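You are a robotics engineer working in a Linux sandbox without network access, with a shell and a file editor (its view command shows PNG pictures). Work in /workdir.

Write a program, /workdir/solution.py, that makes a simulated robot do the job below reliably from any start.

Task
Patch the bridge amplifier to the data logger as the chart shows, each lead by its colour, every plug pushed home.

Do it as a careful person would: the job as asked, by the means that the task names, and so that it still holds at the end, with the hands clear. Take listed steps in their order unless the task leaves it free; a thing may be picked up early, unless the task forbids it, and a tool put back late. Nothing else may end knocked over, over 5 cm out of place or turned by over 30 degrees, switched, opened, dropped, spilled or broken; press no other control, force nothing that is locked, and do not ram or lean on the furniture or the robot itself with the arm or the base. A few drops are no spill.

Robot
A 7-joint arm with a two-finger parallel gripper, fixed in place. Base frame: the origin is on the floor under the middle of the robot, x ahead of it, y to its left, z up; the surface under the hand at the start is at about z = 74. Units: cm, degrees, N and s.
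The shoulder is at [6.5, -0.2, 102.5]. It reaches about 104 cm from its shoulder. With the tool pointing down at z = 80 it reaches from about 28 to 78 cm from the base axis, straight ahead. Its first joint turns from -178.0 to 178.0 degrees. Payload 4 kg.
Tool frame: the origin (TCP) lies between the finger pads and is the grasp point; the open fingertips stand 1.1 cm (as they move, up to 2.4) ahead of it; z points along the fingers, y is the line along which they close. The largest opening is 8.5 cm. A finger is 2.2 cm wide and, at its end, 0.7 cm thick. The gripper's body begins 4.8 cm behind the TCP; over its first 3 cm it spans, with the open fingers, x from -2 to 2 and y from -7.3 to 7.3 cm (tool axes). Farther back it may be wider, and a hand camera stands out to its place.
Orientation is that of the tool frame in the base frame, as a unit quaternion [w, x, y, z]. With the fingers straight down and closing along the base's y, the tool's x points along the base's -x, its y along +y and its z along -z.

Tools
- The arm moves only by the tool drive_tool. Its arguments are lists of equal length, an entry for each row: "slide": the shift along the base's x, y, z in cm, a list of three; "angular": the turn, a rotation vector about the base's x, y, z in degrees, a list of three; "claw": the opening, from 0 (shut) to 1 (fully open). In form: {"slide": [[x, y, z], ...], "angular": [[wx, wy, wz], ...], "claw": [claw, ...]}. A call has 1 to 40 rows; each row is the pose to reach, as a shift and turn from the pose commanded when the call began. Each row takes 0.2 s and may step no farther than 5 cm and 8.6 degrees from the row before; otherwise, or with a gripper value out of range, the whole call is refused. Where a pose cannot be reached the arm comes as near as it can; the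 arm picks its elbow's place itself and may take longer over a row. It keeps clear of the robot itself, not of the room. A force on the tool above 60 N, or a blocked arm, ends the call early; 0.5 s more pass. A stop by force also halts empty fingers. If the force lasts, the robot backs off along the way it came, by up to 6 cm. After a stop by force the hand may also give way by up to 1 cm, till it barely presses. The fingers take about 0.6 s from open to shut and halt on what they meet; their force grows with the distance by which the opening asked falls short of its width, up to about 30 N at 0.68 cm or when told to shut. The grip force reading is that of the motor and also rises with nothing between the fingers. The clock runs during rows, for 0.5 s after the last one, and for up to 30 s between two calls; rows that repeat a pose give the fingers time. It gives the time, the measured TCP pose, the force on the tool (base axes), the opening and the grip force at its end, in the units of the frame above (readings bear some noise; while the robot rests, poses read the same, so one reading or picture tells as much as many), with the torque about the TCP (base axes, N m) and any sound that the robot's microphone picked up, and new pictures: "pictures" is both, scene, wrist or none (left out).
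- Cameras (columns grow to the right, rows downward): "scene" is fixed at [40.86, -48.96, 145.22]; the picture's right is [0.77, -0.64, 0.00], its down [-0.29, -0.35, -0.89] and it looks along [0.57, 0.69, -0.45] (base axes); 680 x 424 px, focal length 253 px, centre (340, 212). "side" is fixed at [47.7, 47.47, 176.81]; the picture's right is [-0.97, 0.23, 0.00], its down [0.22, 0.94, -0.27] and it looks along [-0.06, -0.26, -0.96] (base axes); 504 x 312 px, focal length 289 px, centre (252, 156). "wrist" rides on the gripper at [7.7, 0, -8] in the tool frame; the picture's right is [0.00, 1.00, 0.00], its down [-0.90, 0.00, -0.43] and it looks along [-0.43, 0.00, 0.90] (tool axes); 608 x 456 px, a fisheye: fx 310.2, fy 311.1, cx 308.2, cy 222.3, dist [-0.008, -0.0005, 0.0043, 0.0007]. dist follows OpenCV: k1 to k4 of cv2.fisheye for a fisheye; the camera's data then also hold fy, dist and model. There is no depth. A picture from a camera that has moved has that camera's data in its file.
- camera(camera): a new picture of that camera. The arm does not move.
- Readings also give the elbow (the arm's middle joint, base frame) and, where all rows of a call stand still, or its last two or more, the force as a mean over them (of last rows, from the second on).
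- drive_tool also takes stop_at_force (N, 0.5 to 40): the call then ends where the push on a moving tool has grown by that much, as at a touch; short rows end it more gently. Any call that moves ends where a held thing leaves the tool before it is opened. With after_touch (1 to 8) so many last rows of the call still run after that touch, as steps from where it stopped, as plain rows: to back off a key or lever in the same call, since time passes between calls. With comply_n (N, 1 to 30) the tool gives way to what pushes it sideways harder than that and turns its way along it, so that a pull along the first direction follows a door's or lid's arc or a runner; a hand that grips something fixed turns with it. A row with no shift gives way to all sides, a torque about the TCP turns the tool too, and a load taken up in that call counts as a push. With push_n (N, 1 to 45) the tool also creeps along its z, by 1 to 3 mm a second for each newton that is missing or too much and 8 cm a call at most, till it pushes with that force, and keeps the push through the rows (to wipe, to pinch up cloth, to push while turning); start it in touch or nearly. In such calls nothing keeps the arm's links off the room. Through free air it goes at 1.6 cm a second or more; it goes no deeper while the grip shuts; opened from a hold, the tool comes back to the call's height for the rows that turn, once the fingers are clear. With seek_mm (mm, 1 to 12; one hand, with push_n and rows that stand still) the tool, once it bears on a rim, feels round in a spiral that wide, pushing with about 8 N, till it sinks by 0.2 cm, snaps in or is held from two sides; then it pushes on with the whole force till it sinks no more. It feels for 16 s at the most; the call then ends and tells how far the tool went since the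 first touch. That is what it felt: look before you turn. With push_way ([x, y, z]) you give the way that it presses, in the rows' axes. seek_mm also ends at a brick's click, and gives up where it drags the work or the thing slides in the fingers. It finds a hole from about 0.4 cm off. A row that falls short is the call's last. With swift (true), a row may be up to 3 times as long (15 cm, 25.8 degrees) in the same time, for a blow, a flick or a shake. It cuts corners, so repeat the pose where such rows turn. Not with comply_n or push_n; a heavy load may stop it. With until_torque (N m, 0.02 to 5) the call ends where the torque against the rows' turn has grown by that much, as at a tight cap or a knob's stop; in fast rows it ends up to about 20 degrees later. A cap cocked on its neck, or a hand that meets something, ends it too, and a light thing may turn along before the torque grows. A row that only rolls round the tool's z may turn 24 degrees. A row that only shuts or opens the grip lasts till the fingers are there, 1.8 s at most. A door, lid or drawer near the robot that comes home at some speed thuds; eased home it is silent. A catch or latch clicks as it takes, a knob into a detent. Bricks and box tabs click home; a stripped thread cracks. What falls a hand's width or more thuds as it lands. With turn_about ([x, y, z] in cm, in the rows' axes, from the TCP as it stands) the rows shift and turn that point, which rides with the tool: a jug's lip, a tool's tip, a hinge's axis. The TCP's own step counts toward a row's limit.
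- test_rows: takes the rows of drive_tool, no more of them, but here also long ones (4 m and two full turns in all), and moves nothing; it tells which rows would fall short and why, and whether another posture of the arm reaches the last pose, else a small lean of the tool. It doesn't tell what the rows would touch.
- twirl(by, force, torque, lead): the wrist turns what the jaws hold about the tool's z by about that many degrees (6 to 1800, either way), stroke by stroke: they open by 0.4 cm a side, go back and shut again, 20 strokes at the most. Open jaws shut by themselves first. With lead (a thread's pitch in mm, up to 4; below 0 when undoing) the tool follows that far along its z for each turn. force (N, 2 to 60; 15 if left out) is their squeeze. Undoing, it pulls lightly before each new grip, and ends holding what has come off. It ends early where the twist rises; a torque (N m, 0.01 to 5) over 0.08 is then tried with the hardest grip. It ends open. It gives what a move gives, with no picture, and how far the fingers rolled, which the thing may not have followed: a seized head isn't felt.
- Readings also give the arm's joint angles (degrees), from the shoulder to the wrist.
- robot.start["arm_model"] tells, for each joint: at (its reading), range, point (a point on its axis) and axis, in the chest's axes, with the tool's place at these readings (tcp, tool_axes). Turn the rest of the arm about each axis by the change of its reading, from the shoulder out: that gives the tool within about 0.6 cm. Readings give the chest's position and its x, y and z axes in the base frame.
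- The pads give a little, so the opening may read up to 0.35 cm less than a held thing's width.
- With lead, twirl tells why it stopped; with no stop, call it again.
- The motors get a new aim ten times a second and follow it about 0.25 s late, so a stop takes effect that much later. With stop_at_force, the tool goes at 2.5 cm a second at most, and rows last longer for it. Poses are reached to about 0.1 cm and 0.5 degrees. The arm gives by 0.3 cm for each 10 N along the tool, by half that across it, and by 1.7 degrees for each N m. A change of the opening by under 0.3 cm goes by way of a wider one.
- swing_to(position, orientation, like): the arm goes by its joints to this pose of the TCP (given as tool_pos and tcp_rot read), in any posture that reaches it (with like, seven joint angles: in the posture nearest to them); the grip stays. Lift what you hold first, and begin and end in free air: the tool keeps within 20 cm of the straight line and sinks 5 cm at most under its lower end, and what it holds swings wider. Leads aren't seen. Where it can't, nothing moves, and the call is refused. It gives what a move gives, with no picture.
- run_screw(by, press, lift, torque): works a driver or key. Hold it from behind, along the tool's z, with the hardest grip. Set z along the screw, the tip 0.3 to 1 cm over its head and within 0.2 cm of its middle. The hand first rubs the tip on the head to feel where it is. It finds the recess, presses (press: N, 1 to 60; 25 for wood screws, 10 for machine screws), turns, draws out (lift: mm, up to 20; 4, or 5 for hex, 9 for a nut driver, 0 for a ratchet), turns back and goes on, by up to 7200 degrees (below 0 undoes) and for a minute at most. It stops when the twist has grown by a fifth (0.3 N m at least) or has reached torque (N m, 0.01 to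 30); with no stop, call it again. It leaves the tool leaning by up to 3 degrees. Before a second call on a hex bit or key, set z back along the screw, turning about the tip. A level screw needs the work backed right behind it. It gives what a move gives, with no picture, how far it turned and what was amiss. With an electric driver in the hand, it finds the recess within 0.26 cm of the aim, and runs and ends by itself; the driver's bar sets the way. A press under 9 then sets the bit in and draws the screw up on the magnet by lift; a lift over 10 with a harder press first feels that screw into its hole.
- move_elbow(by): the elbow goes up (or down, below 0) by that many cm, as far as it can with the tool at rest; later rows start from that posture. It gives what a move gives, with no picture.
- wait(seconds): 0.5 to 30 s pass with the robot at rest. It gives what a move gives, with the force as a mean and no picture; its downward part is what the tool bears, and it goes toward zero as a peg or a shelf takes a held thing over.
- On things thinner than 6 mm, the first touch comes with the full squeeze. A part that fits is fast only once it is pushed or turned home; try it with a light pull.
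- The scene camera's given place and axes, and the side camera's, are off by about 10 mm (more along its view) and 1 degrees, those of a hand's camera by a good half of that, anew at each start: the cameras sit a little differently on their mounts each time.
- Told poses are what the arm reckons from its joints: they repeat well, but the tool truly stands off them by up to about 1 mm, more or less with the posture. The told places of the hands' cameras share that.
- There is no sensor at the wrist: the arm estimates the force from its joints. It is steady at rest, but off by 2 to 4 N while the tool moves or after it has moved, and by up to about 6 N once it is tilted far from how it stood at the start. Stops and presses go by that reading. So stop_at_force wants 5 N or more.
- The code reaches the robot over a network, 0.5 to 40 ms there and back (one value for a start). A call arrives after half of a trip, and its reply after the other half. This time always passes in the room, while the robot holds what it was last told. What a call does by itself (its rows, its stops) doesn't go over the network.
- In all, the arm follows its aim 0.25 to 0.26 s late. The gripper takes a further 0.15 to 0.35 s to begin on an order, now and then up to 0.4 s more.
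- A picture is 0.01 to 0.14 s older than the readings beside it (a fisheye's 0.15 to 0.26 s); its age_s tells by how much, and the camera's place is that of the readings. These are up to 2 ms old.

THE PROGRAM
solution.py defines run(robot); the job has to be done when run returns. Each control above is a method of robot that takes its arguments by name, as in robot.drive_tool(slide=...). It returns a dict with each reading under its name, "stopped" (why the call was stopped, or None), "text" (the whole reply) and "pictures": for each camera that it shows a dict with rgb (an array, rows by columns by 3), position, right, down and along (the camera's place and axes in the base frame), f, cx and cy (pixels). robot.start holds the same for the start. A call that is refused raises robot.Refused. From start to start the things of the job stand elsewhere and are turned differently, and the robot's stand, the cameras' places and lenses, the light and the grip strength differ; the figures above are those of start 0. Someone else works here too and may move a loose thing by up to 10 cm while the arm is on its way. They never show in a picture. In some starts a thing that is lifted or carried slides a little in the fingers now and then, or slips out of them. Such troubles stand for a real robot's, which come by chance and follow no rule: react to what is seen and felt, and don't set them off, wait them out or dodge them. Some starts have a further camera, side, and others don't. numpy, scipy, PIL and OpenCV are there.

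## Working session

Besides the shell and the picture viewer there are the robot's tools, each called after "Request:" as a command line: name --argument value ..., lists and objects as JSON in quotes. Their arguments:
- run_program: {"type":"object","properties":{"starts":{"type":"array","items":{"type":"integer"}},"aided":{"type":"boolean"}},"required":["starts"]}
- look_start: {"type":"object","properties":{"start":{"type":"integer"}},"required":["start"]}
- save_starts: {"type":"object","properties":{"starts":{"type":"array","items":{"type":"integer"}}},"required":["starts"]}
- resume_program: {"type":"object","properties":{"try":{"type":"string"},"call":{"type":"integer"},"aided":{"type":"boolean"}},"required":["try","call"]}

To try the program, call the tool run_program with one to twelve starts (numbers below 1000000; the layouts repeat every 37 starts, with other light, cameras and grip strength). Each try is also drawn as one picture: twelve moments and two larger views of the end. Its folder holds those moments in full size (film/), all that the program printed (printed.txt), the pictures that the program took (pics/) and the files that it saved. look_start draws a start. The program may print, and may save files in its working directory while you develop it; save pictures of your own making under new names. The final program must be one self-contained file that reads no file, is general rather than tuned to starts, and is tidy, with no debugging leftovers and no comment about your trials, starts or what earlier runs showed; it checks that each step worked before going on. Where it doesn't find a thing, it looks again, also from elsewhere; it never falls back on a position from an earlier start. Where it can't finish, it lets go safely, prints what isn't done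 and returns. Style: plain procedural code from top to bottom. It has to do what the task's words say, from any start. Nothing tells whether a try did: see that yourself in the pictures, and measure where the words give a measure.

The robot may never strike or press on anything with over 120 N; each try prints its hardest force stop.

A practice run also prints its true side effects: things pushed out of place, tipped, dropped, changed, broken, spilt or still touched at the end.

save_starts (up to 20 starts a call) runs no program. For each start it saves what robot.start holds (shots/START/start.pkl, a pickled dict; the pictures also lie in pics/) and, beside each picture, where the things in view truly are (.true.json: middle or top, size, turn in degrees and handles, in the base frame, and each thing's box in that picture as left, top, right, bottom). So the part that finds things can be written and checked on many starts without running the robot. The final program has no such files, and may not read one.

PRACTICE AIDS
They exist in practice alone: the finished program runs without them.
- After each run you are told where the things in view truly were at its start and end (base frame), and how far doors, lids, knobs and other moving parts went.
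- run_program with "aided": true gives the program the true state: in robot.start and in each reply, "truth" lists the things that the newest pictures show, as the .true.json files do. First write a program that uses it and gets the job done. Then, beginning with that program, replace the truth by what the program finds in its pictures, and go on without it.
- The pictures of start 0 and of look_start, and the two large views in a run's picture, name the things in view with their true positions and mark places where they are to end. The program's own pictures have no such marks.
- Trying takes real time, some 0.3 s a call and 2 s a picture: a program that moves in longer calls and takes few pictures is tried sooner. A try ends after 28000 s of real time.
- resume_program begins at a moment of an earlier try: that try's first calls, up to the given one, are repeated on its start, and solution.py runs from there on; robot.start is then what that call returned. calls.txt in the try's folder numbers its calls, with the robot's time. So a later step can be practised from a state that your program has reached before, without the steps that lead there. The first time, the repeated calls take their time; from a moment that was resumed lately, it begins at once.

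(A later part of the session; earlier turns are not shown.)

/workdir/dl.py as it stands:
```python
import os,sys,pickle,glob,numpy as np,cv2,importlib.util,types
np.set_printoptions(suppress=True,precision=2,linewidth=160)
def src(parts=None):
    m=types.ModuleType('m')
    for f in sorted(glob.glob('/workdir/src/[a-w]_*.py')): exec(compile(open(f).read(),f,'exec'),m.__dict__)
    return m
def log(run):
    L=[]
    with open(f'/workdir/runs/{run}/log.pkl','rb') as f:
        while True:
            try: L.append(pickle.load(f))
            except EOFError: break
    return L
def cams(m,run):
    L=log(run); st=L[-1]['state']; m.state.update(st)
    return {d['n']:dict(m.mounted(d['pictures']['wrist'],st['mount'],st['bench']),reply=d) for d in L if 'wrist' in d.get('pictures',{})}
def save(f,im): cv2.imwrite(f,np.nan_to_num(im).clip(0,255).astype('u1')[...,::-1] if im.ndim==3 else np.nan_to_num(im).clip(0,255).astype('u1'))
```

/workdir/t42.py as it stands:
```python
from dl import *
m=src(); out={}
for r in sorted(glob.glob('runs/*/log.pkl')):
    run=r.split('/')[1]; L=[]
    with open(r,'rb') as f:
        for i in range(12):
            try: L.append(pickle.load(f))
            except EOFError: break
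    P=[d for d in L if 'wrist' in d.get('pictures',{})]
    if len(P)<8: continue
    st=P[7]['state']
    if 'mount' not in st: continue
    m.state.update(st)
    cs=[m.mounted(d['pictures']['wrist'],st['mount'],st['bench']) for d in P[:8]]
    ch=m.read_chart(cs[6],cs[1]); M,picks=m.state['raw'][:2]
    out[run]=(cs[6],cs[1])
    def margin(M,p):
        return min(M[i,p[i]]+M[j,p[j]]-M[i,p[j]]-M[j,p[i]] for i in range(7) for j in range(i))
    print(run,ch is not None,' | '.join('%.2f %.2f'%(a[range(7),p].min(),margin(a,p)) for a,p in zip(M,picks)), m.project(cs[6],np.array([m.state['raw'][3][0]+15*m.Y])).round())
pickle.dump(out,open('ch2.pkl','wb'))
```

```bash
cd /workdir; cat src/c_plug.py src/d_room.py
```

```text
# ---------------------------------------------------------------- seeing plugs

# Hue and its tolerance for each coloured lead.
HUES = {"red": (-8, 16), "orange": (20, 10), "yellow": (46, 13), "green": (140, 55), "blue": (215, 40)}
COLOURS = [*HUES, "white", "black"]

# A plug's pose is [x, y, z, yaw, rise] of its barrel's middle. From there to its side, its end and its pin's tip:
RADIUS, HALF, TIP = 0.7, 1.15, 2.65
# How far the barrel's middle stands from the panel when the plug is home.
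HOME = 1.45
CELL = 0.2
# How much of a misfit counts on the one flank where a plug may touch its twin.
CROWDED = 0.5


def ramp(values, low, high):
    return np.clip((values - low) / (high - low), 0, 1)


def lightness(cam):
    """The logarithm of each pixel's brightness over that of the bench around it."""
    if "light" not in cam:
        level = cv2.GaussianBlur(grey(cam), (0, 0), 0.8)
        small = cv2.resize(level.astype(np.uint8), None, fx=0.25, fy=0.25)
        usual = np.median(small[:len(small) // 2])
        small[small < 0.55 * usual] = usual
        cam["light"] = np.log((level + 8) / (cv2.resize(cv2.medianBlur(small, 27), level.shape[::-1]) + np.float32(8)))
    return cam["light"]


def disc(cam, size):
    """A round brush that is about `size` cm wide on the bench."""
    return cv2.getStructuringElement(cv2.MORPH_ELLIPSE, (int(size / 2 * cam["f"] / cam["place"][2]) * 2 + 1,) * 2)


def likeness(cam, colour):
    """How much each pixel looks like that lead, from 0 to 1."""
    if colour in cam:
        return cam[colour]
    rgb, light = cv2.GaussianBlur(cam["rgb"].astype(np.float32), (0, 0), 0.8) / state["white"], lightness(cam)
    if colour == "black":
        rgb, light = (cv2.morphologyEx(image, cv2.MORPH_OPEN, disc(cam, 0.9)) for image in (rgb, light))
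    a, b = rgb @ np.float32([1, -0.5, -0.5]), rgb @ np.float32([0, 0.866, -0.866])
    saturation = np.hypot(a, b) / (rgb.mean(2) + 12)
    if colour == "white":
        ridge = light - cv2.GaussianBlur(light.clip(-0.4), (0, 0), 0.7 * cam["f"] / cam["place"][2])
        like = np.minimum(ramp(ridge, -0.02, 0.07), ramp(light, -0.02, 0.2)) * ramp(saturation, 0.4, 0.25)
    elif colour == "black":
        like = ramp(light, -0.35, -0.8) * ramp(saturation, 0.5, 0.3)
    else:
        middle, width = HUES[colour]
        off = np.abs(wrap(np.degrees(np.arctan2(b, a)) - middle))
        like = ramp(saturation - 0.12 * (colour == "blue"), 0.15, 0.5) * ramp(off, width + 4, width - 2)
    cam[colour] = like.astype(np.float32)
    return cam[colour]


def strands(cam, colour):
    """Like `likeness`, but without the shadows and bright patches that pass for black and white."""
    if colour in HUES:
        return likeness(cam, colour)
    if (colour, "strands") not in cam:
        light = lightness(cam)
        if colour == "white":
            like = np.minimum(ramp(cv2.morphologyEx(light, cv2.MORPH_TOPHAT, disc(cam, 1.8)), 0.1, 0.25), likeness(cam, colour))
        else:
            like = np.minimum(ramp(cv2.morphologyEx(light, cv2.MORPH_BLACKHAT, disc(cam, 1.8)), 0.3, 0.55), ramp(light, -0.45, -0.75))
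        coloured = cv2.dilate(np.max([likeness(cam, other) for other in HUES], 0), disc(cam, 0.5))
        cam[colour, "strands"] = like * ramp(coloured, 0.6, 0.3)
    return cam[colour, "strands"]


def silhouette(colour, along, across, slant):
    """How far a plug's colour covers these spots, how much each counts, and which lie by its left and right flanks."""
    off = np.abs(across)
    bulge = np.sqrt(np.clip(RADIUS ** 2 - off ** 2, 0, None))
    barrel = np.minimum(RADIUS - off, np.minimum(HALF + slant * bulge - along, HALF + abs(slant) * bulge + along))
    tail = np.minimum(np.interp(along, [-2.2, -2.1, -HALF], [0.21, 0.28, 0.42]) - off, -along)
    depth = np.maximum(barrel, tail)
    weight = np.interp(depth, [-0.5, -0.3, 0.3, 0.5], [0, 1, 1, 0.5]) * (along > -4)
    nose = along > HALF + slant * bulge - 0.1
    if colour == "white":
        depth = np.where(nose, np.minimum(0.22 - off, TIP - along), depth)
        weight = np.where(nose, (along > HALF + 0.6 + abs(slant) * bulge) * ramp(depth, -0.5, -0.3), weight)
    elif colour != "black":
        weight = np.maximum(weight, nose * (off < 0.6) * (along < TIP))
    return ramp(depth, -0.12, 0.12), weight, [(depth < 0) & ~nose & (side * across > 0) for side in (1, -1)]


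def misfit(cams, colour, pose, crowded=None):
    """Seen minus expected colour round a plug, scaled so that seeing nothing gives 1; a `crowded` flank counts less."""
    along, across = np.arange(-3.95, 3.2, 0.1), np.arange(-1.15, 1.2, 0.1)
    axis, errors = heading(*pose[3:]), []
    for cam in cams:
        view = pose[:3] - cam["place"]
        side = np.cross(axis, view)
        cover, weight, flanks = silhouette(colour, along[:, None], across, axis @ view / np.linalg.norm(side))
        seen = sample(cam, likeness(cam, colour), sheet(pose[:3], side / np.linalg.norm(side), across, axis, along), 0.0)
        error = weight * (seen - cover) / np.linalg.norm(weight * cover)
        errors.append(error if crowded is None else error * np.where(flanks[crowded], CROWDED, 1))
    return np.ravel(errors) / np.sqrt(len(cams))


def nose_missing(cams, colour, pose):
    """From 0 to 1, how little there is of the sparkling metal that tells a plug from cables or shadows."""
    nose = sheet(pose[:3] + 0.2 * Z, heading(pose[3] + 90), np.arange(-0.4, 0.5, 0.1), heading(*pose[3:]), np.arange(1.0, 3.0, 0.1))
    patches = [sample(cam, lightness(cam), nose) for cam in cams]
    patches = [patch for patch in patches if not np.isnan(patch).any()] or [np.zeros((20, 9))]
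    state["nose"] = max(patch.std(0).mean() for patch in patches), max(np.percentile(patch[4:15], 90) for patch in patches)  #dev
    if colour == "black":
        return 0.5 * ramp(max(np.percentile(patch[4:15], 90) for patch in patches), 0.25, 0.0)
    return ramp(max(patch.std(0).mean() for patch in patches), 0.13, 0.02)


def fit_plug(cams, colour, pose, free):
    """Adjust the `free` parts of a pose to the pictures; the pose and its score (up to 1)."""
    pose = np.array(pose, float)
    steps = np.diag([0.06, 0.06, 0.06, 2.0, 2.0])[free]
    for _ in range(8):
        crowded = min((0, 1), key=lambda flank: np.sum(misfit(cams, colour, pose, flank) ** 2))
        slopes = np.array([misfit(cams, colour, pose + d, crowded) - misfit(cams, colour, pose - d, crowded) for d in steps]) / 2
        change = np.linalg.solve(slopes @ slopes.T + 1e-4 * np.eye(len(free)), -slopes @ misfit(cams, colour, pose, crowded))
        pose += change.clip(-4, 4) @ steps
        if np.abs(change).max() < 0.1:
            break
    return pose, 1 - np.sum(misfit(cams, colour, pose, crowded) ** 2) - 0.4 * nose_missing(cams, colour, pose)


def hidden(cam, points, level=RADIUS):
    """Which points are out of the picture, behind the fingers, or in line with the instruments."""
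    uv = project(cam, points)
    out = (np.hypot(uv[..., 0] - cam["cx"], uv[..., 1] - cam["cy"]) > 0.85 * cam["f"]) | (uv[..., 1] < 6)
    out |= uv[..., 1] - cam["cy"] > 0.13 * cam["f"] + 0.3 * np.clip(np.abs(uv[..., 0] - cam["cx"]) - 80, 0, None)
    edges = [(back - 0.5, up + TOP) for back, up in ROWS.values()] + [(-0.8, RADIUS)]
    for front, height in edges if level < 3 else edges[1:2]:
        crossing = on_level(cam, points, height)
        out |= (crossing[..., 0] > front) & (np.abs(crossing[..., 1]) < HALF_WIDTH + 0.8)
    return out


def on_level(cam, points, level):
    """Where the lines of sight through these points are at that height."""
    rays = points - cam["place"]
    return cam["place"] + rays * (level - cam["place"][2]) / rays[..., 2:]


def seat(socket):
    """The pose of a plug that is home in this socket."""
    return np.r_[SOCKETS[socket] - HOME * X, 0.0, 0.0]


def plan_view(level):
    """A grid of points over the bench at that height."""
    return sheet(level * Z, X, np.arange(-36, 12, CELL), Y, np.arange(-42, 42, CELL))


def spot_plugs(cam, colour, level):
    """The loose plugs of that colour in a picture, taken to lie at that height, as (score, pose)."""
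    points = plan_view(level)
    like = sample(cam, likeness(cam, colour), points, 0.0)
    y, x = np.mgrid[-21:22, -21:22] * CELL
    fits = []
    for yaw in range(0, 360, 15):
        c, s, _ = heading(yaw)
        cover, weight, flanks = silhouette(colour, c * x + s * y, c * y - s * x, 0.0)
        pattern = weight ** 2 * (2 * cover - 1) / np.sum((weight * cover) ** 2)
        fits.append(np.maximum(*(cv2.filter2D(like, -1, pattern * np.where(flank, CROWDED ** 2, 1)) for flank in flanks)))
    best, yaws = np.max(fits, 0) * ~hidden(cam, points, level), 15 * np.argmax(fits, 0)
    found = []
    while len(found) < 14 and best.max() > 0.45:
        i, j = np.unravel_index(best.argmax(), best.shape)
        found.append((best[i, j], np.r_[points[i, j], yaws[i, j], 0]))
        cv2.circle(best, (int(j), int(i)), 6, 0, -1)
    return found


def place_plug(cams, cam, colour, pose):
    """Fit a plug that `cam` shows to all the pictures, lying flat unless it is clearly raised; pose and score."""
    pose = max((fit_plug([cam], colour, pose + [0, 0, 0, turn, 0], [0, 1, 3]) for turn in (0, 180)), key=lambda fit: fit[1])[0]
    cams = [other for other in cams if other is cam or not hidden(other, pose[None, None, :3], pose[2])]
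    if len(cams) == 1:
        return fit_plug(cams, colour, pose, [0, 1, 3])
    poses = [np.r_[on_level(cam, pose[:3], level), pose[3:]] for level in np.arange(RADIUS, 12, 0.5)]
    flat = fit_plug(cams, colour, poses[0], [0, 1, 3])
    free = fit_plug(cams, colour, min(poses, key=lambda p: np.sum(misfit(cams, colour, p) ** 2)), [0, 1, 2, 3, 4])
    state["raw"] = (free[0][[2, 4]].round(2), round(flat[1], 2), round(free[1], 2))  #dev
    return free if free[0][2] > RADIUS + 0.2 and free[1] > flat[1] + 0.02 else flat


def plausible(pose, colour):
    """Whether a loose plug of that colour can be there: not in a socket, an instrument or a place searched in vain."""
    taken = [seat(socket) for socket in state["filled"]] + [ghost for held, ghost in state["ghosts"] if held == colour]
    on_instrument = pose[0] > 0 and abs(pose[1]) < HALF_WIDTH and pose[2] < ROWS["amplifier"][1] + TOP
    return not on_instrument and pose[0] > EDGE + (colour not in HUES) and all(np.linalg.norm((pose - other)[:3]) > 1.2 for other in taken)


def overlapping(pose, other):
    """Whether two plugs would share the same room."""
    spines = [plug[:3] + np.outer([-1.1, -0.4, 0.4, 1.1], heading(*plug[3:])) for plug in (pose, other)]
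    return apart(pose, other) < 1.1 or np.linalg.norm(spines[0][:, None] - spines[1], axis=2).min() < 0.8


def loose_plugs(cams, colour, level=RADIUS):
    """The plugs of that colour that are in no socket, the surest first."""
    seated = [seat(socket) for socket in state["filled"]]
    count = 2 - list(state["filled"].values()).count(colour)
    hints = [(score, pose, cam) for cam in cams for score, pose in spot_plugs(cam, colour, level)]
    found = []
    for hint, pose, cam in sorted(hints, key=lambda hint: -hint[0]):
        if sum(score > hint for _, score in found) >= count:
            break
        if any(apart(pose, on_level(cam, other[:3], level)) < 1.2 and abs(wrap(pose[3] - other[3])) < 40 for other in seated):
            continue
        if any(apart(pose, on_level(cam, other[:3], level)) < 1.0 for other, _ in found):
            continue
        pose, score = place_plug(cams, cam, colour, pose)
        pose[3] = wrap(pose[3])
        score -= 0.1 * (abs(pose[1]) > 31) + 0.15 * (abs(pose[1]) > 35) + 0.1 * (pose[0] > 7)
        if score > max([0.55] + [rival for other, rival in found if overlapping(pose, other)]) and plausible(pose, colour):
            found = [fit for fit in found if not overlapping(pose, fit[0])] + [(pose, score)]
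            print("    seen", colour, round(score, 2), pose.round(2), *state["raw"])  #dev
    return [pose for pose, _ in sorted(found, key=lambda fit: -fit[1])][:count]


def cable_behind(cams, colour, pose):
    """Poses along a lying plug's cable, every 0.5 cm from its tail on, as far as an arc fits the pictures."""
    lengths = np.arange(0, 12.1, 0.5)
    kinks, bends = np.reshape(np.meshgrid(np.arange(-24, 25, 3), np.arange(-16, 17, 0.5)), (2, -1, 1))
    yaws = pose[3] + kinks + bends * lengths
    arcs = pose[:3] - 1.5 * heading(pose[3]) - 0.5 * np.cumsum(np.moveaxis(heading(yaws, 0 * yaws), 0, 2), 1)
    arcs[..., 2] = np.interp(lengths, [0, 5], [pose[2], 0.3])
    shown = [np.max([strands(cam, other) * (1 if other == colour else 0.35) for other in COLOURS], 0) for cam in cams]
    seen = np.sort([sample(cam, like, arcs, 0.0) for cam, like in zip(cams, shown)], 0)[-2]
    gains = np.cumsum(seen - 0.4, 1) - 0.02 * np.abs(kinks) - 0.03 * np.abs(bends)
    best, end = np.unravel_index(gains.argmax(), gains.shape)
    return np.c_[arcs[best], yaws[best], 0 * lengths][:end + 1]


# ---------------------------------------------------------------- room for the hand

# The hand's outline at these heights over the fingertips: its reach beyond the opening, and fore and aft.
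HAND_HEIGHTS = [0.0, 1.0, 3.6, 4.3, 7.0, 9.5, 11.0]
HAND_WIDTHS = [0.8, 1.2, 1.5, 3.3, 4.6, 5.4, 5.4]
HAND_DEPTHS = [1.1, 1.1, 1.1, 2.0, 2.0, 2.2, 3.9]
# Patched leads stand in loops over the apron: x beyond the first figure, y within the second.
APRON = (-13.0, 18.0)
# Plugs are laid in a lane between the apron and the bench's edge.
LANE = -15.5
# The farthest that the two plugs of a lead are taken apart.
SPAN = 25.0


def anchors(colour):
    """The sockets that hold that lead's plugs."""
    return [socket for socket, held in state["filled"].items() if held == colour]


def colour_maps(cams, colours):
    """For each colour, where on the bench the nearest picture shows that lead."""
    points = plan_view(0.3)
    ranges = np.array([np.linalg.norm(points - cam["place"], axis=2) + 1e3 * hidden(cam, points) for cam in cams])
    shown = (ranges.min(0) < 1e3) & (np.abs(points[..., 1]) < 31.5) & (points[..., 0] > EDGE + 0.5)
    return [shown * np.choose(ranges.argmin(0), [sample(cam, strands(cam, colour), points, 0.0) for cam in cams])
            for colour in colours]


def straight_run(like, reaches):
    """How well a lead shows at all of these distances along some line through each point."""
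    best = 0 * like
    for yaw in range(0, 180, 10):
        probe = np.zeros((25, 25), np.uint8)
        probe[tuple(12 + np.round(np.outer(heading(yaw)[:2], reaches) / CELL).astype(int))] = 1
        best = np.maximum(best, cv2.erode(like, probe, borderValue=0))
    return best


def covering(cams, colours):
    """How clearly another lead lies across each, from 0 to 1: it has a gap through which the other runs on."""
    maps = colour_maps(cams, colours)
    narrow, wide = np.array([0.6, 1.1, 1.6]), np.array([1.1, 1.6, 2.1])
    gaps = [np.maximum(straight_run(like, [*narrow, *-narrow]), straight_run(like, [*wide, *-wide])) - like for like in maps]
    runs = [straight_run(like, np.arange(-1.2, 1.3, 0.3)) for like in maps]
    under = np.array([[np.minimum(gap, run).max() for run in runs] for gap in gaps])
    return dict(zip(colours, ramp((under - under.T).max(1), 0.1, 0.3)))


def in_apron(points, margin=0.0):
    return (points[..., 0] > APRON[0] - margin) & (np.abs(points[..., 1]) < APRON[1] + margin)


def in_loop(colour, place, margin=5.5):
    """Whether a place is under the loop in which that lead stands once it is patched, or that near beside it."""
    ends = [SOCKETS[socket][1] for socket in state["chart"][colour]]
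    return place[0] > APRON[0] + 1 and min(ends) - margin < place[1] < max(ends) + margin


def under_others(colour, place, margin=5.5):
    """Whether a place is under a patched lead of another colour."""
    return any(in_loop(other, place, margin) for other in COLOURS if other != colour and anchors(other))


def drawn_back(pose):
    """Where a plug comes to lie if it is drawn along its own line to the lane."""
    return [LANE, pose[1] + (LANE - pose[0]) * np.tan(np.radians(np.clip(pose[3], -25, 25)))]


def clear_spot(colour, twins, wish):
    """A place near `wish`, between the apron and the bench's edge, where a plug lies clear and crosses no twin."""
    points = plan_view(0.3)
    clutter = np.max(colour_maps(state["survey"], set(COLOURS) - {colour}), 0) > 0.5
    room = cv2.distanceTransform(np.uint8(~clutter), cv2.DIST_L2, 5) * CELL
    room = cv2.erode(room, np.ones((1, int(5 / CELL)), np.uint8))
    cost = np.linalg.norm((points - lifted(wish, 0.3)) * [1.5, 1, 1], axis=2) - 4.5 * np.minimum(room, 2.4)
    cost += 100 * (in_apron(points, 2.0) | (points[..., 0] > -4) | (np.abs(points[..., 1]) > 30))
    cost += 100 * (points[..., 0] < (-21 if anchors(colour) else -17.5))
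    for socket in anchors(colour):
        cost += 100 * (np.linalg.norm(points - seat(socket)[:3], axis=2) > SPAN)
    for twin in twins:
        side = np.sign(wish[1] - twin[1])
        cost += 5 * np.clip(max(side * twin[1] + 4, side * wish[1] - 2.5) - side * points[..., 1], 0, None)
    return points.reshape(-1, 3)[cost.argmin()]


def beside(pose, points):
    """How far the points are ahead of, left of and over a plug."""
    return np.moveaxis((points - pose[:3]) @ np.transpose([heading(pose[3]), heading(pose[3] + 90), Z]), -1, 0)


def cables_near(cams, pose, cable):
    """Points round a plug and its cable that other plugs and cables fill, one for each 0.25 cm cube."""
    flat = sheet(lifted(pose, 0), heading(pose[3]), np.arange(-16, 8, 0.25), heading(pose[3] + 90), np.arange(-9, 9, 0.25)).reshape(-1, 3)
    points = flat + np.arange(0.2, 13, 0.25)[:, None, None] * Z
    blind = np.array([hidden(cam, points) for cam in cams])
    seen = np.array([[sample(cam, strands(cam, c), points, 0.0) for cam in cams] for c in COLOURS]) * ~blind > 0.5
    low = (seen.sum(1) >= 2).any(0) & (seen.any(0) | blind).all(0) & (points[..., 2] < 1.9)
    tops = np.array([max([0] + [SOCKETS[socket][2] + 3 for socket in anchors(c)]) for c in COLOURS])
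    high = ((seen.sum(1) >= 2) & (seen | blind).all(1) & (points[..., 2] < tops[:, None, None])).any(0)
    plugs = np.zeros_like(low)
    for other in sum(state["plugs"].values(), []):
        if 1.1 < apart(other, pose) < 10:
            along, across, up = beside(other, points)
            plugs |= (np.hypot(across, up) < RADIUS) & (along > -HALF) & (along < TIP)
    along, across, up = beside(pose, points)
    itself = (np.abs(across) < 0.95) & (along > -2.2) & (along < TIP + 0.5)
    for spot in cable:
        itself |= np.linalg.norm((points - spot[:3])[..., :2], axis=2) < 0.7
    return np.r_[points[(low | high) & ~(itself & (up < 2.2))], points[plugs]]


def in_the_way(cables, place, angles, opening):
    """How much cable (cubic cm) the hand meets on its way down; what it only brushes aside counts less."""
    back, across, ahead = hand(*angles).inv().apply(cables - place).T
    height = FINGERTIP - ahead
    inside = (height > -0.3) & (np.abs(back) < np.interp(height, HAND_HEIGHTS, HAND_DEPTHS) + 0.1)
    beyond = np.abs(across) - opening / 2
    trodden = inside & (beyond < 0.9) & (np.abs(back) < 1.3)
    brushed = inside & (beyond < np.interp(height, HAND_HEIGHTS, HAND_WIDTHS))
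    return (trodden.sum() + 0.15 * brushed.sum()) * 0.25 ** 3


def collides(place, angles, opening):
    """Whether the hand or its camera, coming down to this pose, meets an instrument or a seated plug."""
    height, back, across = np.reshape(np.meshgrid(np.arange(0, 11.1, 0.4), (-1, 0, 1), np.linspace(-1, 1, 13)), (3, -1))
    body = np.c_[back * np.interp(height, HAND_HEIGHTS, HAND_DEPTHS),
                 across * (opening / 2 + np.interp(height, HAND_HEIGHTS, HAND_WIDTHS)), FINGERTIP - height]
    camera = [[back, across, -6.0] for back in (4, 6, 8, 10) for across in (-2, -1, 0, 1, 2)]
    x, y, z = (place + hand(*angles).apply(np.r_[body, camera])).T
    boxes = [(back, 30, 0, HALF_WIDTH, up + TOP) for back, up in ROWS.values()]
    boxes += [(at[0] - HOME - 2.3, at[0], at[1], RADIUS, at[2] + RADIUS) for at in map(SOCKETS.get, state["filled"])]
    return any(np.any((x > front - 0.25) & (x < rear) & (np.abs(y - middle) < half + 0.25) & (z < top + 0.25))
               for front, rear, middle, half, top in boxes)
```

```bash
cd /workdir; cat src/e_hand.py
```

```text
# ---------------------------------------------------------------- handling plugs

# Heights of the TCP: over a gripped plug's axis, to carry a plug over the patched leads, and to look.
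GRIP_HEIGHT, CARRY, HIGH = 1.9, 16.5, 19.0
# A plug is held this far behind its barrel's middle, which keeps the fingers off the panel.
BEHIND = 0.3

# Ways to take a plug: where along it the fingers come down and how far open, where they slide to and shut,
# and what that costs.
GRIPS = [(-0.2, 2.8, -0.2, 0.0), (-0.2, 2.1, -0.2, 0.03), (0.5, 2.1, -0.2, 0.12), (-0.8, 2.1, -0.6, 0.1),
         (-1.6, 2.1, -0.2, 0.2), (1.5, 2.1, -0.2, 0.25), (-2.8, 1.2, -0.2, 0.3), (2.8, 1.0, -0.2, 0.4),
         (-4.0, 1.5, -0.2, 0.45), (4.2, 0.0, -0.2, 0.6)]
# What it costs to take the cable instead and drag the plug clear first.
DRAG_COST = 1.3


def rise(robot):
    """Draw the hand straight up out of the cables."""
    place = state["place"]
    if place[2] < HIGH - 1:
        drive(robot, leg(place + 2 * Z, step=1.0), leg(lifted(place, max(HIGH, place[2] + 2)), step=2.5))


def view(robot, x, y, height):
    """A picture with the camera about over (x, y)."""
    rise(robot)
    place = np.array([x + 7.7, y, height])
    lean = lean_for((place, 0))
    return look(robot, leg(place + 8 * np.sin(np.radians(lean)) * X, [0, lean, 0], 2.8))


def locate(robot, colour, pose):
    """Look at a plug from three sides; the pictures and its pose, which is None if it has gone."""
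    x, side = min(pose[0] - 2, -9), 1 if state["place"][1] > pose[1] else -1
    cams = [view(robot, x + dx, pose[1] + dy, HIGH) for dx, dy in ((0, 9 * side), (-7, 0), (0, -9 * side))]
    state["plugs"][colour] = loose_plugs(cams, colour, pose[2])
    near = [p for p in state["plugs"][colour] if apart(p, pose) < 4]
    return cams, min(near, key=lambda p: apart(p, pose), default=None)


def wrist_middle():
    """The hand's yaw at which the last joint is in the middle of its range."""
    return state["angles"][0] - state["reply"]["joint angles"][6]


def failed_ways(pose):
    return [way for place, way in state["failed"] if np.linalg.norm(place - pose[:3]) < 1.5]


def make_grip(pose, yaw, lean, first=-0.2, opening=2.8, last=-0.2):
    """Poses for taking a plug; "level" is the lean at which it will then lie level in the hand."""
    tilt = np.clip(pose[4], -15, 15)
    angles = np.array([yaw, lean + max(tilt, 0), 0])
    entry, place = (pose[:3] + along * heading(pose[3], tilt) - GRIP_HEIGHT * hand(*angles).apply(Z) for along in (first, last))
    return dict(entry=entry, place=place, angles=angles, opening=opening, wide=2.1, behind=0.1 - last,
                level=angles[1] - tilt, reversed=abs(wrap(yaw - pose[3])) > 90)


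def choose_grip(cams, colour, pose, goal):
    """The way to take a plug or its cable that meets the fewest others, avoiding ways that failed on it before."""
    cable = cable_behind(cams, colour, pose)
    cables = cables_near(cams, pose, cable)
    ways = [(pose, first, *rest, first) for first, *rest in GRIPS]
    ways += [(np.r_[lifted(spot, max(spot[2], 0.6)), spot[3:]], 0, 1.8, 0, DRAG_COST + 0.01 * k, -2 - 0.5 * k)
             for k, spot in enumerate(cable[:-2]) if k in range(4, 25, 3)]
    middle, choices = wrist_middle(), []
    for skew, skew_cost in ((0, 0), (-12, 0.1), (12, 0.1), (-24, 0.3), (24, 0.3), (180, 2.0)):
        for spot, first, opening, last, cost, along in ways:
            yaw = middle + wrap(spot[3] + skew - middle)
            lean = lean_for((spot[:3] + GRIP_HEIGHT * Z, yaw), (lifted(goal, CARRY), 0))
            slack = 1.8 * abs(np.tan(np.radians(skew)))
            grip = make_grip(spot, yaw, lean, first, opening and opening + slack, last)
            entry, place, angles = grip["entry"], grip["place"], grip["angles"]
            grip["wide"] = max(opening, 2.1) + slack
            if abs(yaw - middle) > 155 or collides(entry, angles, grip["wide"]) or collides(place, angles, grip["wide"]):
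                continue
            cost += skew_cost + in_the_way(cables, entry, angles, grip["opening"]) + 0.25 * in_the_way(cables, place, angles, grip["wide"])
            cost += 1.5 * under_others(colour, spot, 2.5)
            cost += sum(0.8 * (abs(along - a) < 1.1) + 0.3 * (skew == s) for a, s in failed_ways(pose))
            choices.append(dict(grip, cost=cost, way=(along, skew), by_cable=spot is not pose))
    print("    grips", len(cable), [(c["way"], round(c["opening"], 1), round(c["cost"], 2)) for c in sorted(choices, key=lambda c: c["cost"])[:3]])  #dev
    return min(choices, key=lambda choice: choice["cost"], default=None)


def holding():
    return state["reply"]["grip_width"] > 0.15


def holding_barrel():
    return abs(state["reply"]["grip_width"] - 2 * RADIUS) < 0.08


def let_go(robot):
    drive(robot, leg(opening=2.1, stay=2))
    rise(robot)


def held_frame(grip):
    """The point between the pads that lies on the held plug's axis, and the plug's own axes."""
    place, angles = tool_pose(state["reply"])
    return place + GRIP_HEIGHT * hand(*angles).apply(Z), hand(*angles) * hand(0, grip["level"]).inv()


def measure_hold(cam, grip):
    """Find how far behind its middle the barrel is held, from the edges that show between the fingers."""
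    def rim(along, radius, angles):
        return np.array([[along, radius * np.sin(a), radius * np.cos(a)] for a in np.radians(angles)])

    def slope(image, points):
        return sample(cam, image, middles[:, None] + points @ turns.transpose(0, 2, 1), 0.0).mean(1)

    level = cv2.GaussianBlur(np.log(cam["rgb"] + np.float32(12)), (0, 0), 0.8)
    down, right = (cv2.Sobel(level, -1, *order, scale=1 / 8) for order in ((0, 1), (1, 0)))
    ahead, aside, dip = np.reshape(np.meshgrid(np.arange(-1.6, 1.81, 0.05), np.arange(-0.2, 0.21, 0.1), range(-8, 9, 4)), (3, -1))
    pads, axes = held_frame(grip)
    middles = pads + axes.apply(np.c_[ahead, aside, 0 * dip])
    turns = (axes * Rotation.from_rotvec(np.outer(dip, Y), degrees=True)).as_matrix()
    arc, tail = np.linspace(-55, 55, 9), np.linspace([-2.05, 0.3, 0], [-1.55, 0.37, 0], 5)
    edges = [(0.5, slope(down, rim(1.75, 0.62, 0.8 * arc))), (1.0, slope(down, rim(HALF, RADIUS, arc))),
             (1.0, slope(down, rim(-HALF, RADIUS, arc))), (0.7, slope(down, rim(-HALF, RADIUS, np.r_[115:146:10, 215:246:10]))),
             (1.0, slope(down, rim(-2.15, 0.27, 1.8 * arc))), (1.5, (slope(right, tail) - slope(right, tail * [1, -1, 1])) / 4)]
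    scores = sum(weight * (1 - 0.06 / (np.linalg.norm(edge, axis=1) + 0.06)) for weight, edge in edges)
    scores -= 0.01 * np.abs(dip) + 0.1 * np.abs(ahead - BEHIND)
    best = ahead[scores.argmax()]
    print("    note a%.2f%s" % (best, "" if scores.max() - scores[np.abs(ahead - best) > 0.45].max() > 0.2 else "?"))  #dev
    if scores.max() - scores[np.abs(ahead - best) > 0.45].max() > 0.2:
        grip["behind"] = best


def held_well(cam, colour, grip):
    """Whether the fingers hold just this lead's barrel, cable towards the camera, so that it can go home."""
    if grip["reversed"] or not holding_barrel():
        print("    held 0", state["reply"]["grip_width"])  #dev
        return False
    measure_hold(cam, grip)
    pads, axes = held_frame(grip)
    lit = np.arange(-2.7, -1.2 if colour == "white" else 0.6, 0.1) + grip["behind"]
    strip = sheet(pads, axes.apply(Y), np.arange(-0.3, 0.31, 0.1), axes.apply(X), lit)
    cover = np.mean(sample(cam, likeness(cam, colour), strip, 0.0).max(1) > 0.4)
    print("    held", round(cover, 2), state["reply"]["grip_width"])  #dev
    return cover > (0.5 if colour == "white" else 0.75) and -0.2 < grip["behind"] < 1.15


def come_down(robot, grip):
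    """Lower the open fingers to the plug, nudging aside what they land on; whether they got there."""
    entry, angles, opening = grip["entry"], grip["angles"], grip["opening"]
    if settle(robot, leg(lifted(entry, max(CARRY, entry[2] + 5)), angles, opening))["stopped"]:
        return False
    if drive(robot, leg(entry + 2.5 * Z, angles, step=1.5))["stopped"]:
        return False
    drive(robot, leg(entry, step=0.6, stay=1), stop_at_force=10)
    if 0.3 < state["place"][2] - entry[2] < 1.6 and not collides(entry, angles, opening + 1.6):
        print("    note nudge%.1f" % state["place"][2])  #dev
        drive(robot, leg(opening=opening + 1.6, stay=3), leg(lifted(entry, state["place"][2] + 0.2), angles), leg(opening=opening, stay=3))
        drive(robot, leg(entry, step=0.6, stay=1), stop_at_force=10)
    return state["place"][2] < entry[2] + 0.3


def take(robot, grip):
    """Come down, slide to the plug and shut, again if the barrel sits off the pads; whether something is held."""
    place, angles = grip["place"], grip["angles"]
    if not come_down(robot, grip):
        print("    note blocked%.1f" % state["place"][2])  #dev
        return False
    for attempt in range(3):
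        if apart(state["place"], place) > 0.1:
            drive(robot, leg(opening=grip["wide"], stay=2), leg(place, step=0.6, stay=1))
        reply = drive(robot, leg(opening=0.0, stay=3), pictures="wrist")
        if grip["reversed"] or not holding_barrel() or "wrist" not in reply["pictures"] or attempt == 2:
            break
        measure_hold(camera_of(reply), grip)
        place = place + (grip["behind"] - BEHIND) * heading(angles[0])
        if -0.05 < grip["behind"] < 0.9 or collides(place, angles, 2.1):
            break
        grip["behind"] = BEHIND
    if not holding():
        print("    note empty")  #dev
        drive(robot, leg(opening=2.1, stay=2))
    return state["opening"] == 0


def carry(robot, colour, to, angles):
    """Take the held plug up, round the front of the patched leads and over `to`; whether it is still held."""
    start, height = state["place"], CARRY
    front, y = min(start[0], -7) if in_apron(start) else APRON[0] - 3, start[1]
    for anchor in map(seat, anchors(colour)):
        height = min(CARRY, anchor[2] + GRIP_HEIGHT + np.sqrt(max(SPAN ** 2 - apart(anchor, start) ** 2, 4)))
        y = np.clip(y, anchor[1] - 15, anchor[1] + 15)
    stops = [(lifted(start, max(height, start[2] + 1)), state["angles"]), ([front, y, CARRY], state["angles"]),
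             ([front, to[1], CARRY], angles), (lifted(to, CARRY), angles)]
    for attempt in range(2):
        if not drive(robot, *[leg(*stop, step=2.0) for stop in stops])["stopped"] or not holding():
            break
        stops = [(lifted(state["place"], CARRY), state["angles"]), stops[-1]]
    return holding() and apart(state["place"], to) < 1


def lay_down(robot, colour, grip, twins, wish):
    """Put the held plug down at a clear spot near `wish`, pointing at the instruments as far as the grip allows.

    A loose lead that has been lifted tends to lever itself over the edge, so that one goes well onto the bench.
    """
    start = state["place"]
    high = start[2] > 5 or under_others(colour, start, 3.5)
    if high and not anchors(colour):
        twins, wish = [], [-6, 23 if wish[1] > 0 else -23]
    yaw = 90 * np.sign(state["angles"][0]) if grip["reversed"] else np.clip(state["angles"][0], -20, 20)
    angles = np.array([yaw, grip["angles"][1], 0])
    spot = lifted(clear_spot(colour, twins, wish), RADIUS) - grip["behind"] * heading(yaw) - GRIP_HEIGHT * hand(*angles).apply(Z)
    if high:
        carry(robot, colour, spot, angles)
    else:
        crossing = any(under_others(colour, place) for place in np.linspace(start, spot, 10))
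        corner = [min(spot[0], LANE), start[1]] if crossing else start
        drive(robot, *[leg(lifted(place, spot[2] + 2.5), step=1.2) for place in (start, corner)], leg(spot + 2.5 * Z, angles, step=1.5))
    if holding() and apart(state["place"], spot) < 1:
        drive(robot, leg(spot + 2.5 * Z, step=2.0))
        drive(robot, leg(spot + 0.1 * Z, step=0.6), stop_at_force=8)
    let_go(robot)


def drag_out(robot, colour, pose, twins, wish):
    """Draw a plug by its held cable to a clear spot near `wish`; if its lead's other end is seated, swing it out to the side."""
    start, turn, extra = state["place"], 0, 0
    for anchor in map(seat, anchors(colour)):
        side = np.sign(start[1] - anchor[1])
        wish, turn, extra = [LANE, anchor[1] + 18 * side], wrap(80 * side - pose[3]), 2 * side * apart(start, pose)
    to = clear_spot(colour, twins, wish) + Rotation.from_euler("z", turn, degrees=True).apply(start - pose[:3])
    to = lifted([max(to[0], EDGE + 5), to[1]], start[2])
    back = np.array([np.clip(to[0], start[0] - 5, start[0]), *start[1:]])
    angles = np.array([np.clip(state["angles"][0] + turn + extra, wrist_middle() - 150, wrist_middle() + 150), *state["angles"][1:]])
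    lift = Z * (0.4 if state["filled"] and in_apron(pose, -1.0) else 2.2)
    reply = drive(robot, leg(start + lift, step=0.5), leg(back + lift, step=0.5), leg(to + lift, angles, step=0.5),
                  leg(to + 0.3 * Z, step=0.5), stop_at_force=8)
    print("    note drag", to.round(0), bool(reply["stopped"]))  #dev
    let_go(robot)


def push_home(robot, touch, angles):
    """Feel for the hole round `touch`, where the pin would just meet the panel; whether the plug snapped in."""
    for left, up in ((0, 0.05), (0, 0.3), (0, -0.2), (0, 0.55), (0, -0.45), (0.3, 0.05), (-0.3, 0.05)):
        aim = touch + left * Y + up * Z
        settle(robot, leg(aim - 0.7 * X, angles, step=1.0))
        state["heard"].discard("snap")
        reply = drive(robot, leg(aim - 0.4 * X), leg(aim + 2.0 * X, step=0.3), stop_at_force=17)
        depth = (state["place"] - touch)[0]
        print("    push", left, up, "depth %.2f" % depth, reply.get("heard"))  #dev
        if "snap" not in state["heard"] and reply["stopped"] and depth > 0.4 and holding():
            reply = drive(robot, leg(touch + depth * X, angles, stay=1), leg(touch + 2.0 * X, step=0.3), stop_at_force=24)
            print("    push again depth %.2f" % (state["place"] - touch)[0], reply.get("heard"))  #dev
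        if "snap" in state["heard"]:
            return True
        settle(robot, leg(lifted(aim, state["place"][2]) - 0.9 * X, step=0.7))
        if not holding_barrel() or not reply["stopped"] or depth > 0.45:
            break
    return False


def plug_in(robot, colour, grip, socket):
    """Carry the held plug to its socket, push it home and let go; whether it snapped in.

    It comes down beside the socket where a cable hangs over it, or got in the way of the last push.
    """
    angles = np.array([0, grip["level"], 0])
    mouth = SOCKETS[socket] - TIP * X - GRIP_HEIGHT * hand(*angles).apply(Z)
    above = state["filled"].get(("logger", socket[1])) if socket[0] == "amplifier" else None
    side = np.sign(state["chart"][above][0][1] - socket[1]) if above else 0
    for attempt, aside in enumerate(2.3 * np.array([side, -side or 1, side or -1])):
        ready = mouth - (grip["behind"] + 1.4) * X
        if attempt:
            drive(robot, leg(ready, step=1.0), leg(lifted(ready, CARRY), step=1.5), leg(lifted(ready + aside * Y, CARRY)))
        elif not carry(robot, colour, ready + aside * Y, angles):
            return False
        cam = look(robot, leg(ready + aside * Y + 2 * Z, angles, step=1.5), leg(ready + 2 * Z, step=1.0), leg(ready, step=1.0))
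        if not held_well(cam, colour, grip) or np.linalg.norm(state["place"] - ready) > 0.5:
            return False
        if push_home(robot, mouth - (grip["behind"] - 0.1) * X, angles):
            state["filled"][socket] = colour
            let_go(robot)
            return True
        if not holding_barrel():
            break
    return False


def give_up_plug(robot, colour, grip, twins, pose):
    """Lay a plug that did not go in where it is easier to take."""
    if holding():
        lay_down(robot, colour, grip, twins, [pose[0] if abs(pose[1]) > 20 else LANE, pose[1]])
    else:
        let_go(robot)


def move_plug(robot, colour, pose, socket=None, wish=None):
    """Put a loose plug into a socket, or else lay it near `wish`; whether that worked."""
    twins = [other for other in state["plugs"][colour] if other is not pose]
    close, seen = locate(robot, colour, pose)
    if seen is None:
        state["ghosts"].append((colour, pose))
        print("    note gone")  #dev
        return False
    grip = choose_grip(close, colour, seen, SOCKETS[socket] - 3 * X if socket else wish)
    state["failed"] += [(seen[:3], grip["way"])] if grip else 3 * [(seen[:3], (np.inf, None))]
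    if grip is None or not take(robot, grip):
        rise(robot)
        return False
    if grip["by_cable"]:
        drag_out(robot, colour, seen, twins, wish or drawn_back(seen))
        return socket is None
    if socket is None:
        lay_down(robot, colour, grip, twins, wish)
    elif not (held_well(look(robot, leg(state["place"] + 1.5 * Z, step=0.7)), colour, grip) and plug_in(robot, colour, grip, socket)):
        give_up_plug(robot, colour, grip, twins, seen)
        return False
    state["failed"].pop()
    return True


def replug(robot, colour, socket, tow=False):
    """Pull a plug and push it home anew; with `tow`, first draw the lead's other end out to a clear spot by it."""
    pose = seat(socket)
    grip = make_grip(pose, 0, lean_for((pose[:3] + GRIP_HEIGHT * Z, 0)))
    del state["filled"][socket]
    rise(robot)
    if not take(robot, grip) or not holding_barrel():
        state["filled"][socket] = colour
        state["heard"].add("pop")
        let_go(robot)
        return
    drive(robot, leg(state["place"] - 2.5 * X, step=0.3))
    state["heard"].discard("pop")
    if tow and holding():
        sides = [clear_spot(colour, [], [LANE, np.clip(pose[1] + side, -27, 27)]) for side in (17, -17)]
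        spot = max(sides, key=lambda side: min(abs(side[1] - pose[1]), 15) + 0.2 * abs(side[1]))
        out = np.array([LANE, pose[1], CARRY])
        print("    note tow", spot.round(0))  #dev
        drive(robot, *[leg(place, step=2.0) for place in (lifted(state["place"], CARRY), out, lifted(spot - 3 * X, 34), out)])
    if not holding() or not plug_in(robot, colour, grip, socket):
        give_up_plug(robot, colour, grip, [], pose)
```

```bash
cd /workdir; sed -i "s/for r in sorted(glob.glob('runs\/\*\/log.pkl')):/for r in sorted(glob.glob('runs\/00[6-9]*\/log.pkl')+glob.glob('runs\/01*\/log.pkl')):/" t42.py; python t42.py
```

```text
007_start1 False -13.25 -0.00 | 0.00 0.00 | 0.00 0.00 [[596. 524.]]
007_start12 False -14.25 0.00 | -0.12 0.00 | 0.00 0.00 [[588. 529.]]
007_start14 False -20.42 0.00 | -0.02 0.00 | 0.00 0.00 [[610. 527.]]
007_start15 False -0.47 -0.00 | 0.00 0.00 | 0.00 0.00 [[606. 539.]]
007_start27 False -9.70 0.00 | 0.00 0.00 | 0.00 0.00 [[620. 522.]]
007_start36 False -8.45 -0.00 | 0.00 0.00 | 0.00 0.00 [[615. 519.]]
008_start16 False -2.25 0.00 | -0.00 0.00 | 0.00 0.00 [[611. 519.]]
008_start18 False -8.54 0.00 | 0.00 0.00 | 0.00 0.00 [[622. 515.]]
008_start2 False -0.47 -0.00 | -0.12 0.00 | 0.00 0.00 [[588. 542.]]
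008_start28 False -7.36 0.00 | 0.00 0.00 | 0.00 0.00 [[453. 481.]]
008_start29 False -19.99 0.00 | -0.01 0.07 | 0.00 0.00 [[464. 464.]]
008_start31 False -13.38 0.00 | 0.00 0.00 | 0.00 0.00 [[605. 529.]]
009_start18 False -0.47 -0.00 | 0.00 0.00 | 0.00 0.00 [[594. 553.]]
009_start25 False -11.22 0.00 | 0.00 0.00 | 0.00 0.00 [[613. 519.]]
009_start28 False -10.96 -0.00 | 0.00 0.00 | 0.00 0.00 [[616. 518.]]
009_start29 False -0.47 -0.00 | 0.00 0.00 | 0.00 0.00 [[598. 549.]]
009_start32 False -8.68 -0.00 | 0.00 0.00 | 0.00 0.00 [[632. 513.]]
009_start34 False -17.51 0.00 | 0.00 0.00 | 0.00 0.00 [[612. 512.]]
009_start35 False -0.47 -0.00 | 0.00 0.00 | 0.00 0.00 [[590. 554.]]
009_start5 False -0.47 -0.00 | 0.00 0.00 | 0.00 0.00 [[624. 539.]]
010_start0 False -15.06 0.00 | 0.00 0.00 | 0.00 0.00 [[605. 494.]]
010_start12 False -13.86 0.00 | 0.00 0.00 | 0.00 0.00 [[600. 505.]]
011_start0 True 0.92 0.59 | 0.67 0.38 | 0.91 0.52 [[420. 272.]]
011_start1 True 0.87 0.57 | 0.59 0.41 | 0.89 0.62 [[417. 271.]]
011_start12 True 0.89 0.59 | 0.67 0.42 | 0.90 0.49 [[421. 273.]]
011_start18 True 0.85 0.59 | 0.73 0.48 | 0.92 0.46 [[420. 273.]]
011_start25 True 0.90 0.59 | 0.72 0.44 | 0.86 0.43 [[421. 274.]]
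011_start28 True 0.85 0.56 | 0.66 0.38 | 0.86 0.51 [[419. 269.]]
012_start10 True 0.91 0.59 | 0.68 0.44 | 0.93 0.44 [[424. 270.]]
012_start11 True 0.88 0.58 | 0.13 0.16 | -0.15 0.32 [[422. 265.]]
012_start13 True 0.85 0.57 | 0.64 0.40 | 0.88 0.50 [[418. 272.]]
012_start17 True 0.87 0.56 | 0.73 0.44 | 0.89 0.36 [[417. 277.]]
012_start19 True 0.85 0.57 | 0.10 0.15 | -0.02 0.31 [[417. 265.]]
012_start20 True 0.86 0.56 | 0.67 0.39 | -0.17 0.05 [[420. 266.]]
012_start3 False -5.86 0.00 | -0.07 0.00 | 0.13 0.12 [[266. 492.]]
012_start4 True 0.88 0.57 | 0.69 0.39 | 0.89 0.41 [[419. 267.]]
012_start6 True 0.92 0.60 | 0.63 0.42 | 0.92 0.51 [[425. 272.]]
012_start7 True 0.87 0.57 | 0.61 0.44 | 0.88 0.50 [[419. 272.]]
012_start8 True 0.84 0.57 | 0.67 0.46 | 0.89 0.48 [[420. 264.]]
012_start9 True 0.92 0.58 | 0.71 0.47 | 0.91 0.55 [[424. 272.]]
013_start21 True 0.90 0.59 | 0.59 0.47 | 0.94 0.65 [[424. 269.]]
013_start22 True 0.83 0.54 | 0.66 0.45 | 0.90 0.46 [[424. 271.]]
013_start40 True 0.88 0.60 | 0.66 0.45 | 0.86 0.56 [[418. 272.]]
013_start56 True 0.88 0.59 | 0.65 0.38 | 0.90 0.54 [[415. 270.]]
014_start23 True 0.84 0.56 | 0.66 0.46 | 0.89 0.46 [[429. 273.]]
014_start24 True 0.83 0.55 | 0.70 0.44 | 0.91 0.58 [[422. 268.]]
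014_start26 True 0.82 0.55 | 0.27 0.34 | 0.07 0.39 [[425. 266.]]
014_start30 True 0.88 0.57 | 0.66 0.39 | 0.01 0.13 [[427. 262.]]
014_start33 True 0.90 0.59 | 0.19 0.02 | 0.88 0.55 [[416. 262.]]
014_start38 True 0.85 0.58 | 0.71 0.41 | 0.90 0.58 [[418. 271.]]
014_start41 True 0.85 0.56 | 0.70 0.44 | 0.87 0.45 [[424. 265.]]
014_start43 True 0.91 0.58 | 0.77 0.43 | 0.90 0.57 [[418. 274.]]
014_start49 True 0.91 0.59 | 0.66 0.39 | 0.90 0.47 [[423. 276.]]
014_start65 True 0.87 0.57 | 0.70 0.43 | 0.87 0.55 [[429. 271.]]
```

```bash
cd /workdir; for s in 23 24 26 30 38 41 43 49 65; do python ev.py 014_start$s | grep -v "g[-0-9./:]* h h SNAP$" | grep -v "^#[89] "; done
```

```text
== 014_start23
#12 clear orange (-9,14,-4) g
#27 job yellow S (-8,-3,-0) (-8,1,0) g
#77 clear green (-7,-11,6) g
#145 job red L2 (-3,18,z1.0,-5) g-4.0/0:1.34 drag [-13.  26.   3.] False
#228 job white L6 (-16,-21,-84) g1.5/0:0.47 h a0.40? h SNAP
#316 inspect
#317 all seven leads are patched
== 014_start24
#12 clear green (-5,-11,7) g
#27 clear green (-11,-7,-11) g
#112 job yellow S (-14,-3,-9) (-13,1,-8) g-0.8/12:0.51
#145 job yellow L1 (-17,-18,-91) g1.5/0:0.52 a0.30? h h SNAP
#180 job black L5 (-8,-23,-36) g-0.8/0:0.11 a0.70 a0.80 h h SNAP
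#198 job white A4 (4,-22,-15) (2,-26,z1.0,-17) g-5.5/0:1.37 drag [-21. -16.   3.] False
#212 job white A4 (-16,-16,z1.0,-14) (-15,-25,-27) g h a0.15? h SNAP
#229 job white L6 (-15,-20,-104) g-1.6/0:0.37 h a-1.60? h SNAP
#283 job blue S (-9,23,10) (-8,22,23) g-4.0/0:1.34 drag [-20.  28.   2.] False
#313 job blue L4 (-0,4,-3) gone
#338 inspect
#339 all seven leads are patched
== 014_start26
#12 clear orange (-5,1,22) g
#27 clear yellow (-24,-9,-41) g
#42 job yellow A3 (-16,-2,16) (-16,-17,-24) g-4.0/12:1.03 H0/1.56
#59 clear orange (-12,-3,5) g
#110 clear red (-11,15,10) g-0.2/0:0.13
#125 clear black (-3,18,z11.5,-115) gone
#131 clear green (-6,-11,13) g
#163 job orange L3 (-10,6,66) g-4.0/0:1.34 drag [-16.   5.   3.] False
#314 job white L6 (-16,-22,-86) g-2.8/0:0.48 h a0.70? h SNAP
#332 job blue S (-2,34,-11) (-2,32,0) g4.2/0:2.14
#348 job blue S (-18,33,10) (-19,31,-23) g0.5/0:1.27
#400 inspect
#401 all seven leads are patched
== 014_start30
#12 clear orange (-8,14,-6) g
#63 job yellow S (-5,-7,-13) (-5,-3,-11) g
#95 job yellow L1 (-14,-16,-71) g1.5/0:0.52 a0.30? h h SNAP
#130 job orange L3 (-19,5,93) g1.5/0:0.47 h a0.70 h m0.24 m0.28 m0.26 m0.26 SNAP
#194 job white A4 (-7,-15,z1.0,-8) (-17,-29,-62) g-5.5/0:1.37 drag [-21. -13.   2.] False
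#207 job white A4 (-16,-14,-3) (-18,-27,-40) g a0.10? h a0.10? h SNAP
#224 job white L6 (-18,-20,-90) g-2.8/0:0.45 a0.95? h a-1.45? h SNAP
#242 job red S (-13,19,-20) (-15,16,-20) g-0.2/0:0.16
#292 job blue S (-10,28,17) (-10,26,24) g-0.2/0:0.07
#343 inspect
#344 all seven leads are patched
== 014_start38
#12 clear orange (-6,13,-6) g
#27 clear orange (-10,8,13) g
#111 job yellow S (-13,-4,0) (-13,1,2) g-0.8/12:0.34
#162 job black S (-17,-8,6) (-15,-10,19) g-0.8/0:0.47 a1.10 a0.80
#197 job black L5 (-9,2,58) g-11.5/0:1.49 drag [-18.  -7.   2.] False
#333 inspect
#334 all seven leads are patched
== 014_start41
#12 clear yellow (-5,-8,-34) g-0.8/0:0.1
#63 clear blue (-5,17,-15) g
#78 clear blue (-7,19,-33) g
#128 job yellow S (-13,-3,-3) (-15,-1,-17) g-5.5/0:1.39 drag [-21. -16.   2.] False
#159 job yellow L1 (-15,-14,-75) g-2.8/0:0.63 a0.30? h h SNAP
#177 job black A6 (2,-22,-10) (1,-26,-10) g-7.0/0:1.4 drag [-22. -16.   2.] False
#191 job blue S (-16,19,1) (-18,7,-33) g-0.2/0:0.06
#258 job red L2 (-0,17,15) gone
#264 job red L2 (-2,13,-25) g-11.5/0:1.49 drag [-17.  18.   2.] False
#295 job white S (-14,-30,-9) (-14,-28,-20) g-4.0/0:1.34 drag [-20. -29.   2.] False
#342 job white A4 (-14,-28,-21) (-15,-31,-14) g h a1.80? h SNAP
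#378 inspect
#379 all seven leads are patched
== 014_start43
#12 clear orange (-11,6,6) g
#62 job yellow S (-10,-2,0) (-10,2,0) g
#94 job yellow L1 (-15,-17,-73) g-4.0/0:0.57 H0/0.63
#111 job yellow L1 (-15,-18,-74) g-2.8/-12:0.85 a1.00 a0.85 a0.75 h a0.70 h m0.35 m0.43 m0.64 m0.83 m0.96 h m0.71 m0.85 h m1.31 m2.00
#172 clear black (-4,-14,32) g
#257 job black S (-16,-17,11) (-14,-12,7) g-0.2/12:0.1
#376 inspect
#377 all seven leads are patched
== 014_start49
#12 clear orange (-12,12,-7) g
#61 job yellow S (-5,-2,10) (-6,3,11) g
#179 job white A4 (-10,-24,z1.0,8) (-9,-34,-12) g h h SNAP search1
#199 job white L6 (-0,13,z9.5,-160) gone search1
#208 job white L6 (3,16,z6.9,18) g:NONE search1
#217 job white L6 (3,16,z7.2,18) g:NONE search1
#226 job white L6 (3,17,z5.6,-8) POP#231 tow [-16. -22.   0.] h SNAP
#241 job white L6 (-22,-20,-106) g-0.2/0:0.18 h a0.95? h SNAP
#292 job red S (-13,18,-36) (-15,16,-24) g-4.0/0:1.34 drag [-19.  32.   3.] False
#341 inspect
#342 all seven leads are patched
== 014_start65
#12 clear orange (-6,19,-21) g
#62 job yellow S (-8,-1,19) (-10,3,19) g
#112 job orange A5 (-14,17,-3) (-15,22,-2) g-5.5/0:1.83 nudge3.1 blocked2.8
#124 job orange A5 (-14,17,-2) (-15,22,3) g-7.0/-12:1.63 drag [-24.  11.   2.] False
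#137 job white A4 (-1,-24,z1.0,21) (1,-29,22) g h a0.05? h SNAP
#154 job white L6 (-11,-21,-65) g-0.2/0:0.25 h a0.45? h SNAP
#171 job black A6 (-9,6,-37) (-7,9,-49) g-4.0/0:1.64 drag [-19.   8.   2.] False
#201 job black L5 (-8,9,63) g-10.0/0:1.47 drag [-17.  -6.   2.] False
#214 job black L5 (-10,5,61) g-5.5/12:1.47 drag [-16.  -1.   2.] False
#244 job red S (-19,16,7) (-21,8,-18) g-2.8/0:0.5
#295 job blue A2 (5,24,28) (3,28,27) g-0.2/-12:0.17 blocked4.8
#340 job blue A2 (5,24,28) (3,28,26) g1.5/-12:0.66 a-0.15 h h SNAP
#377 inspect
#378 all seven leads are patched
```

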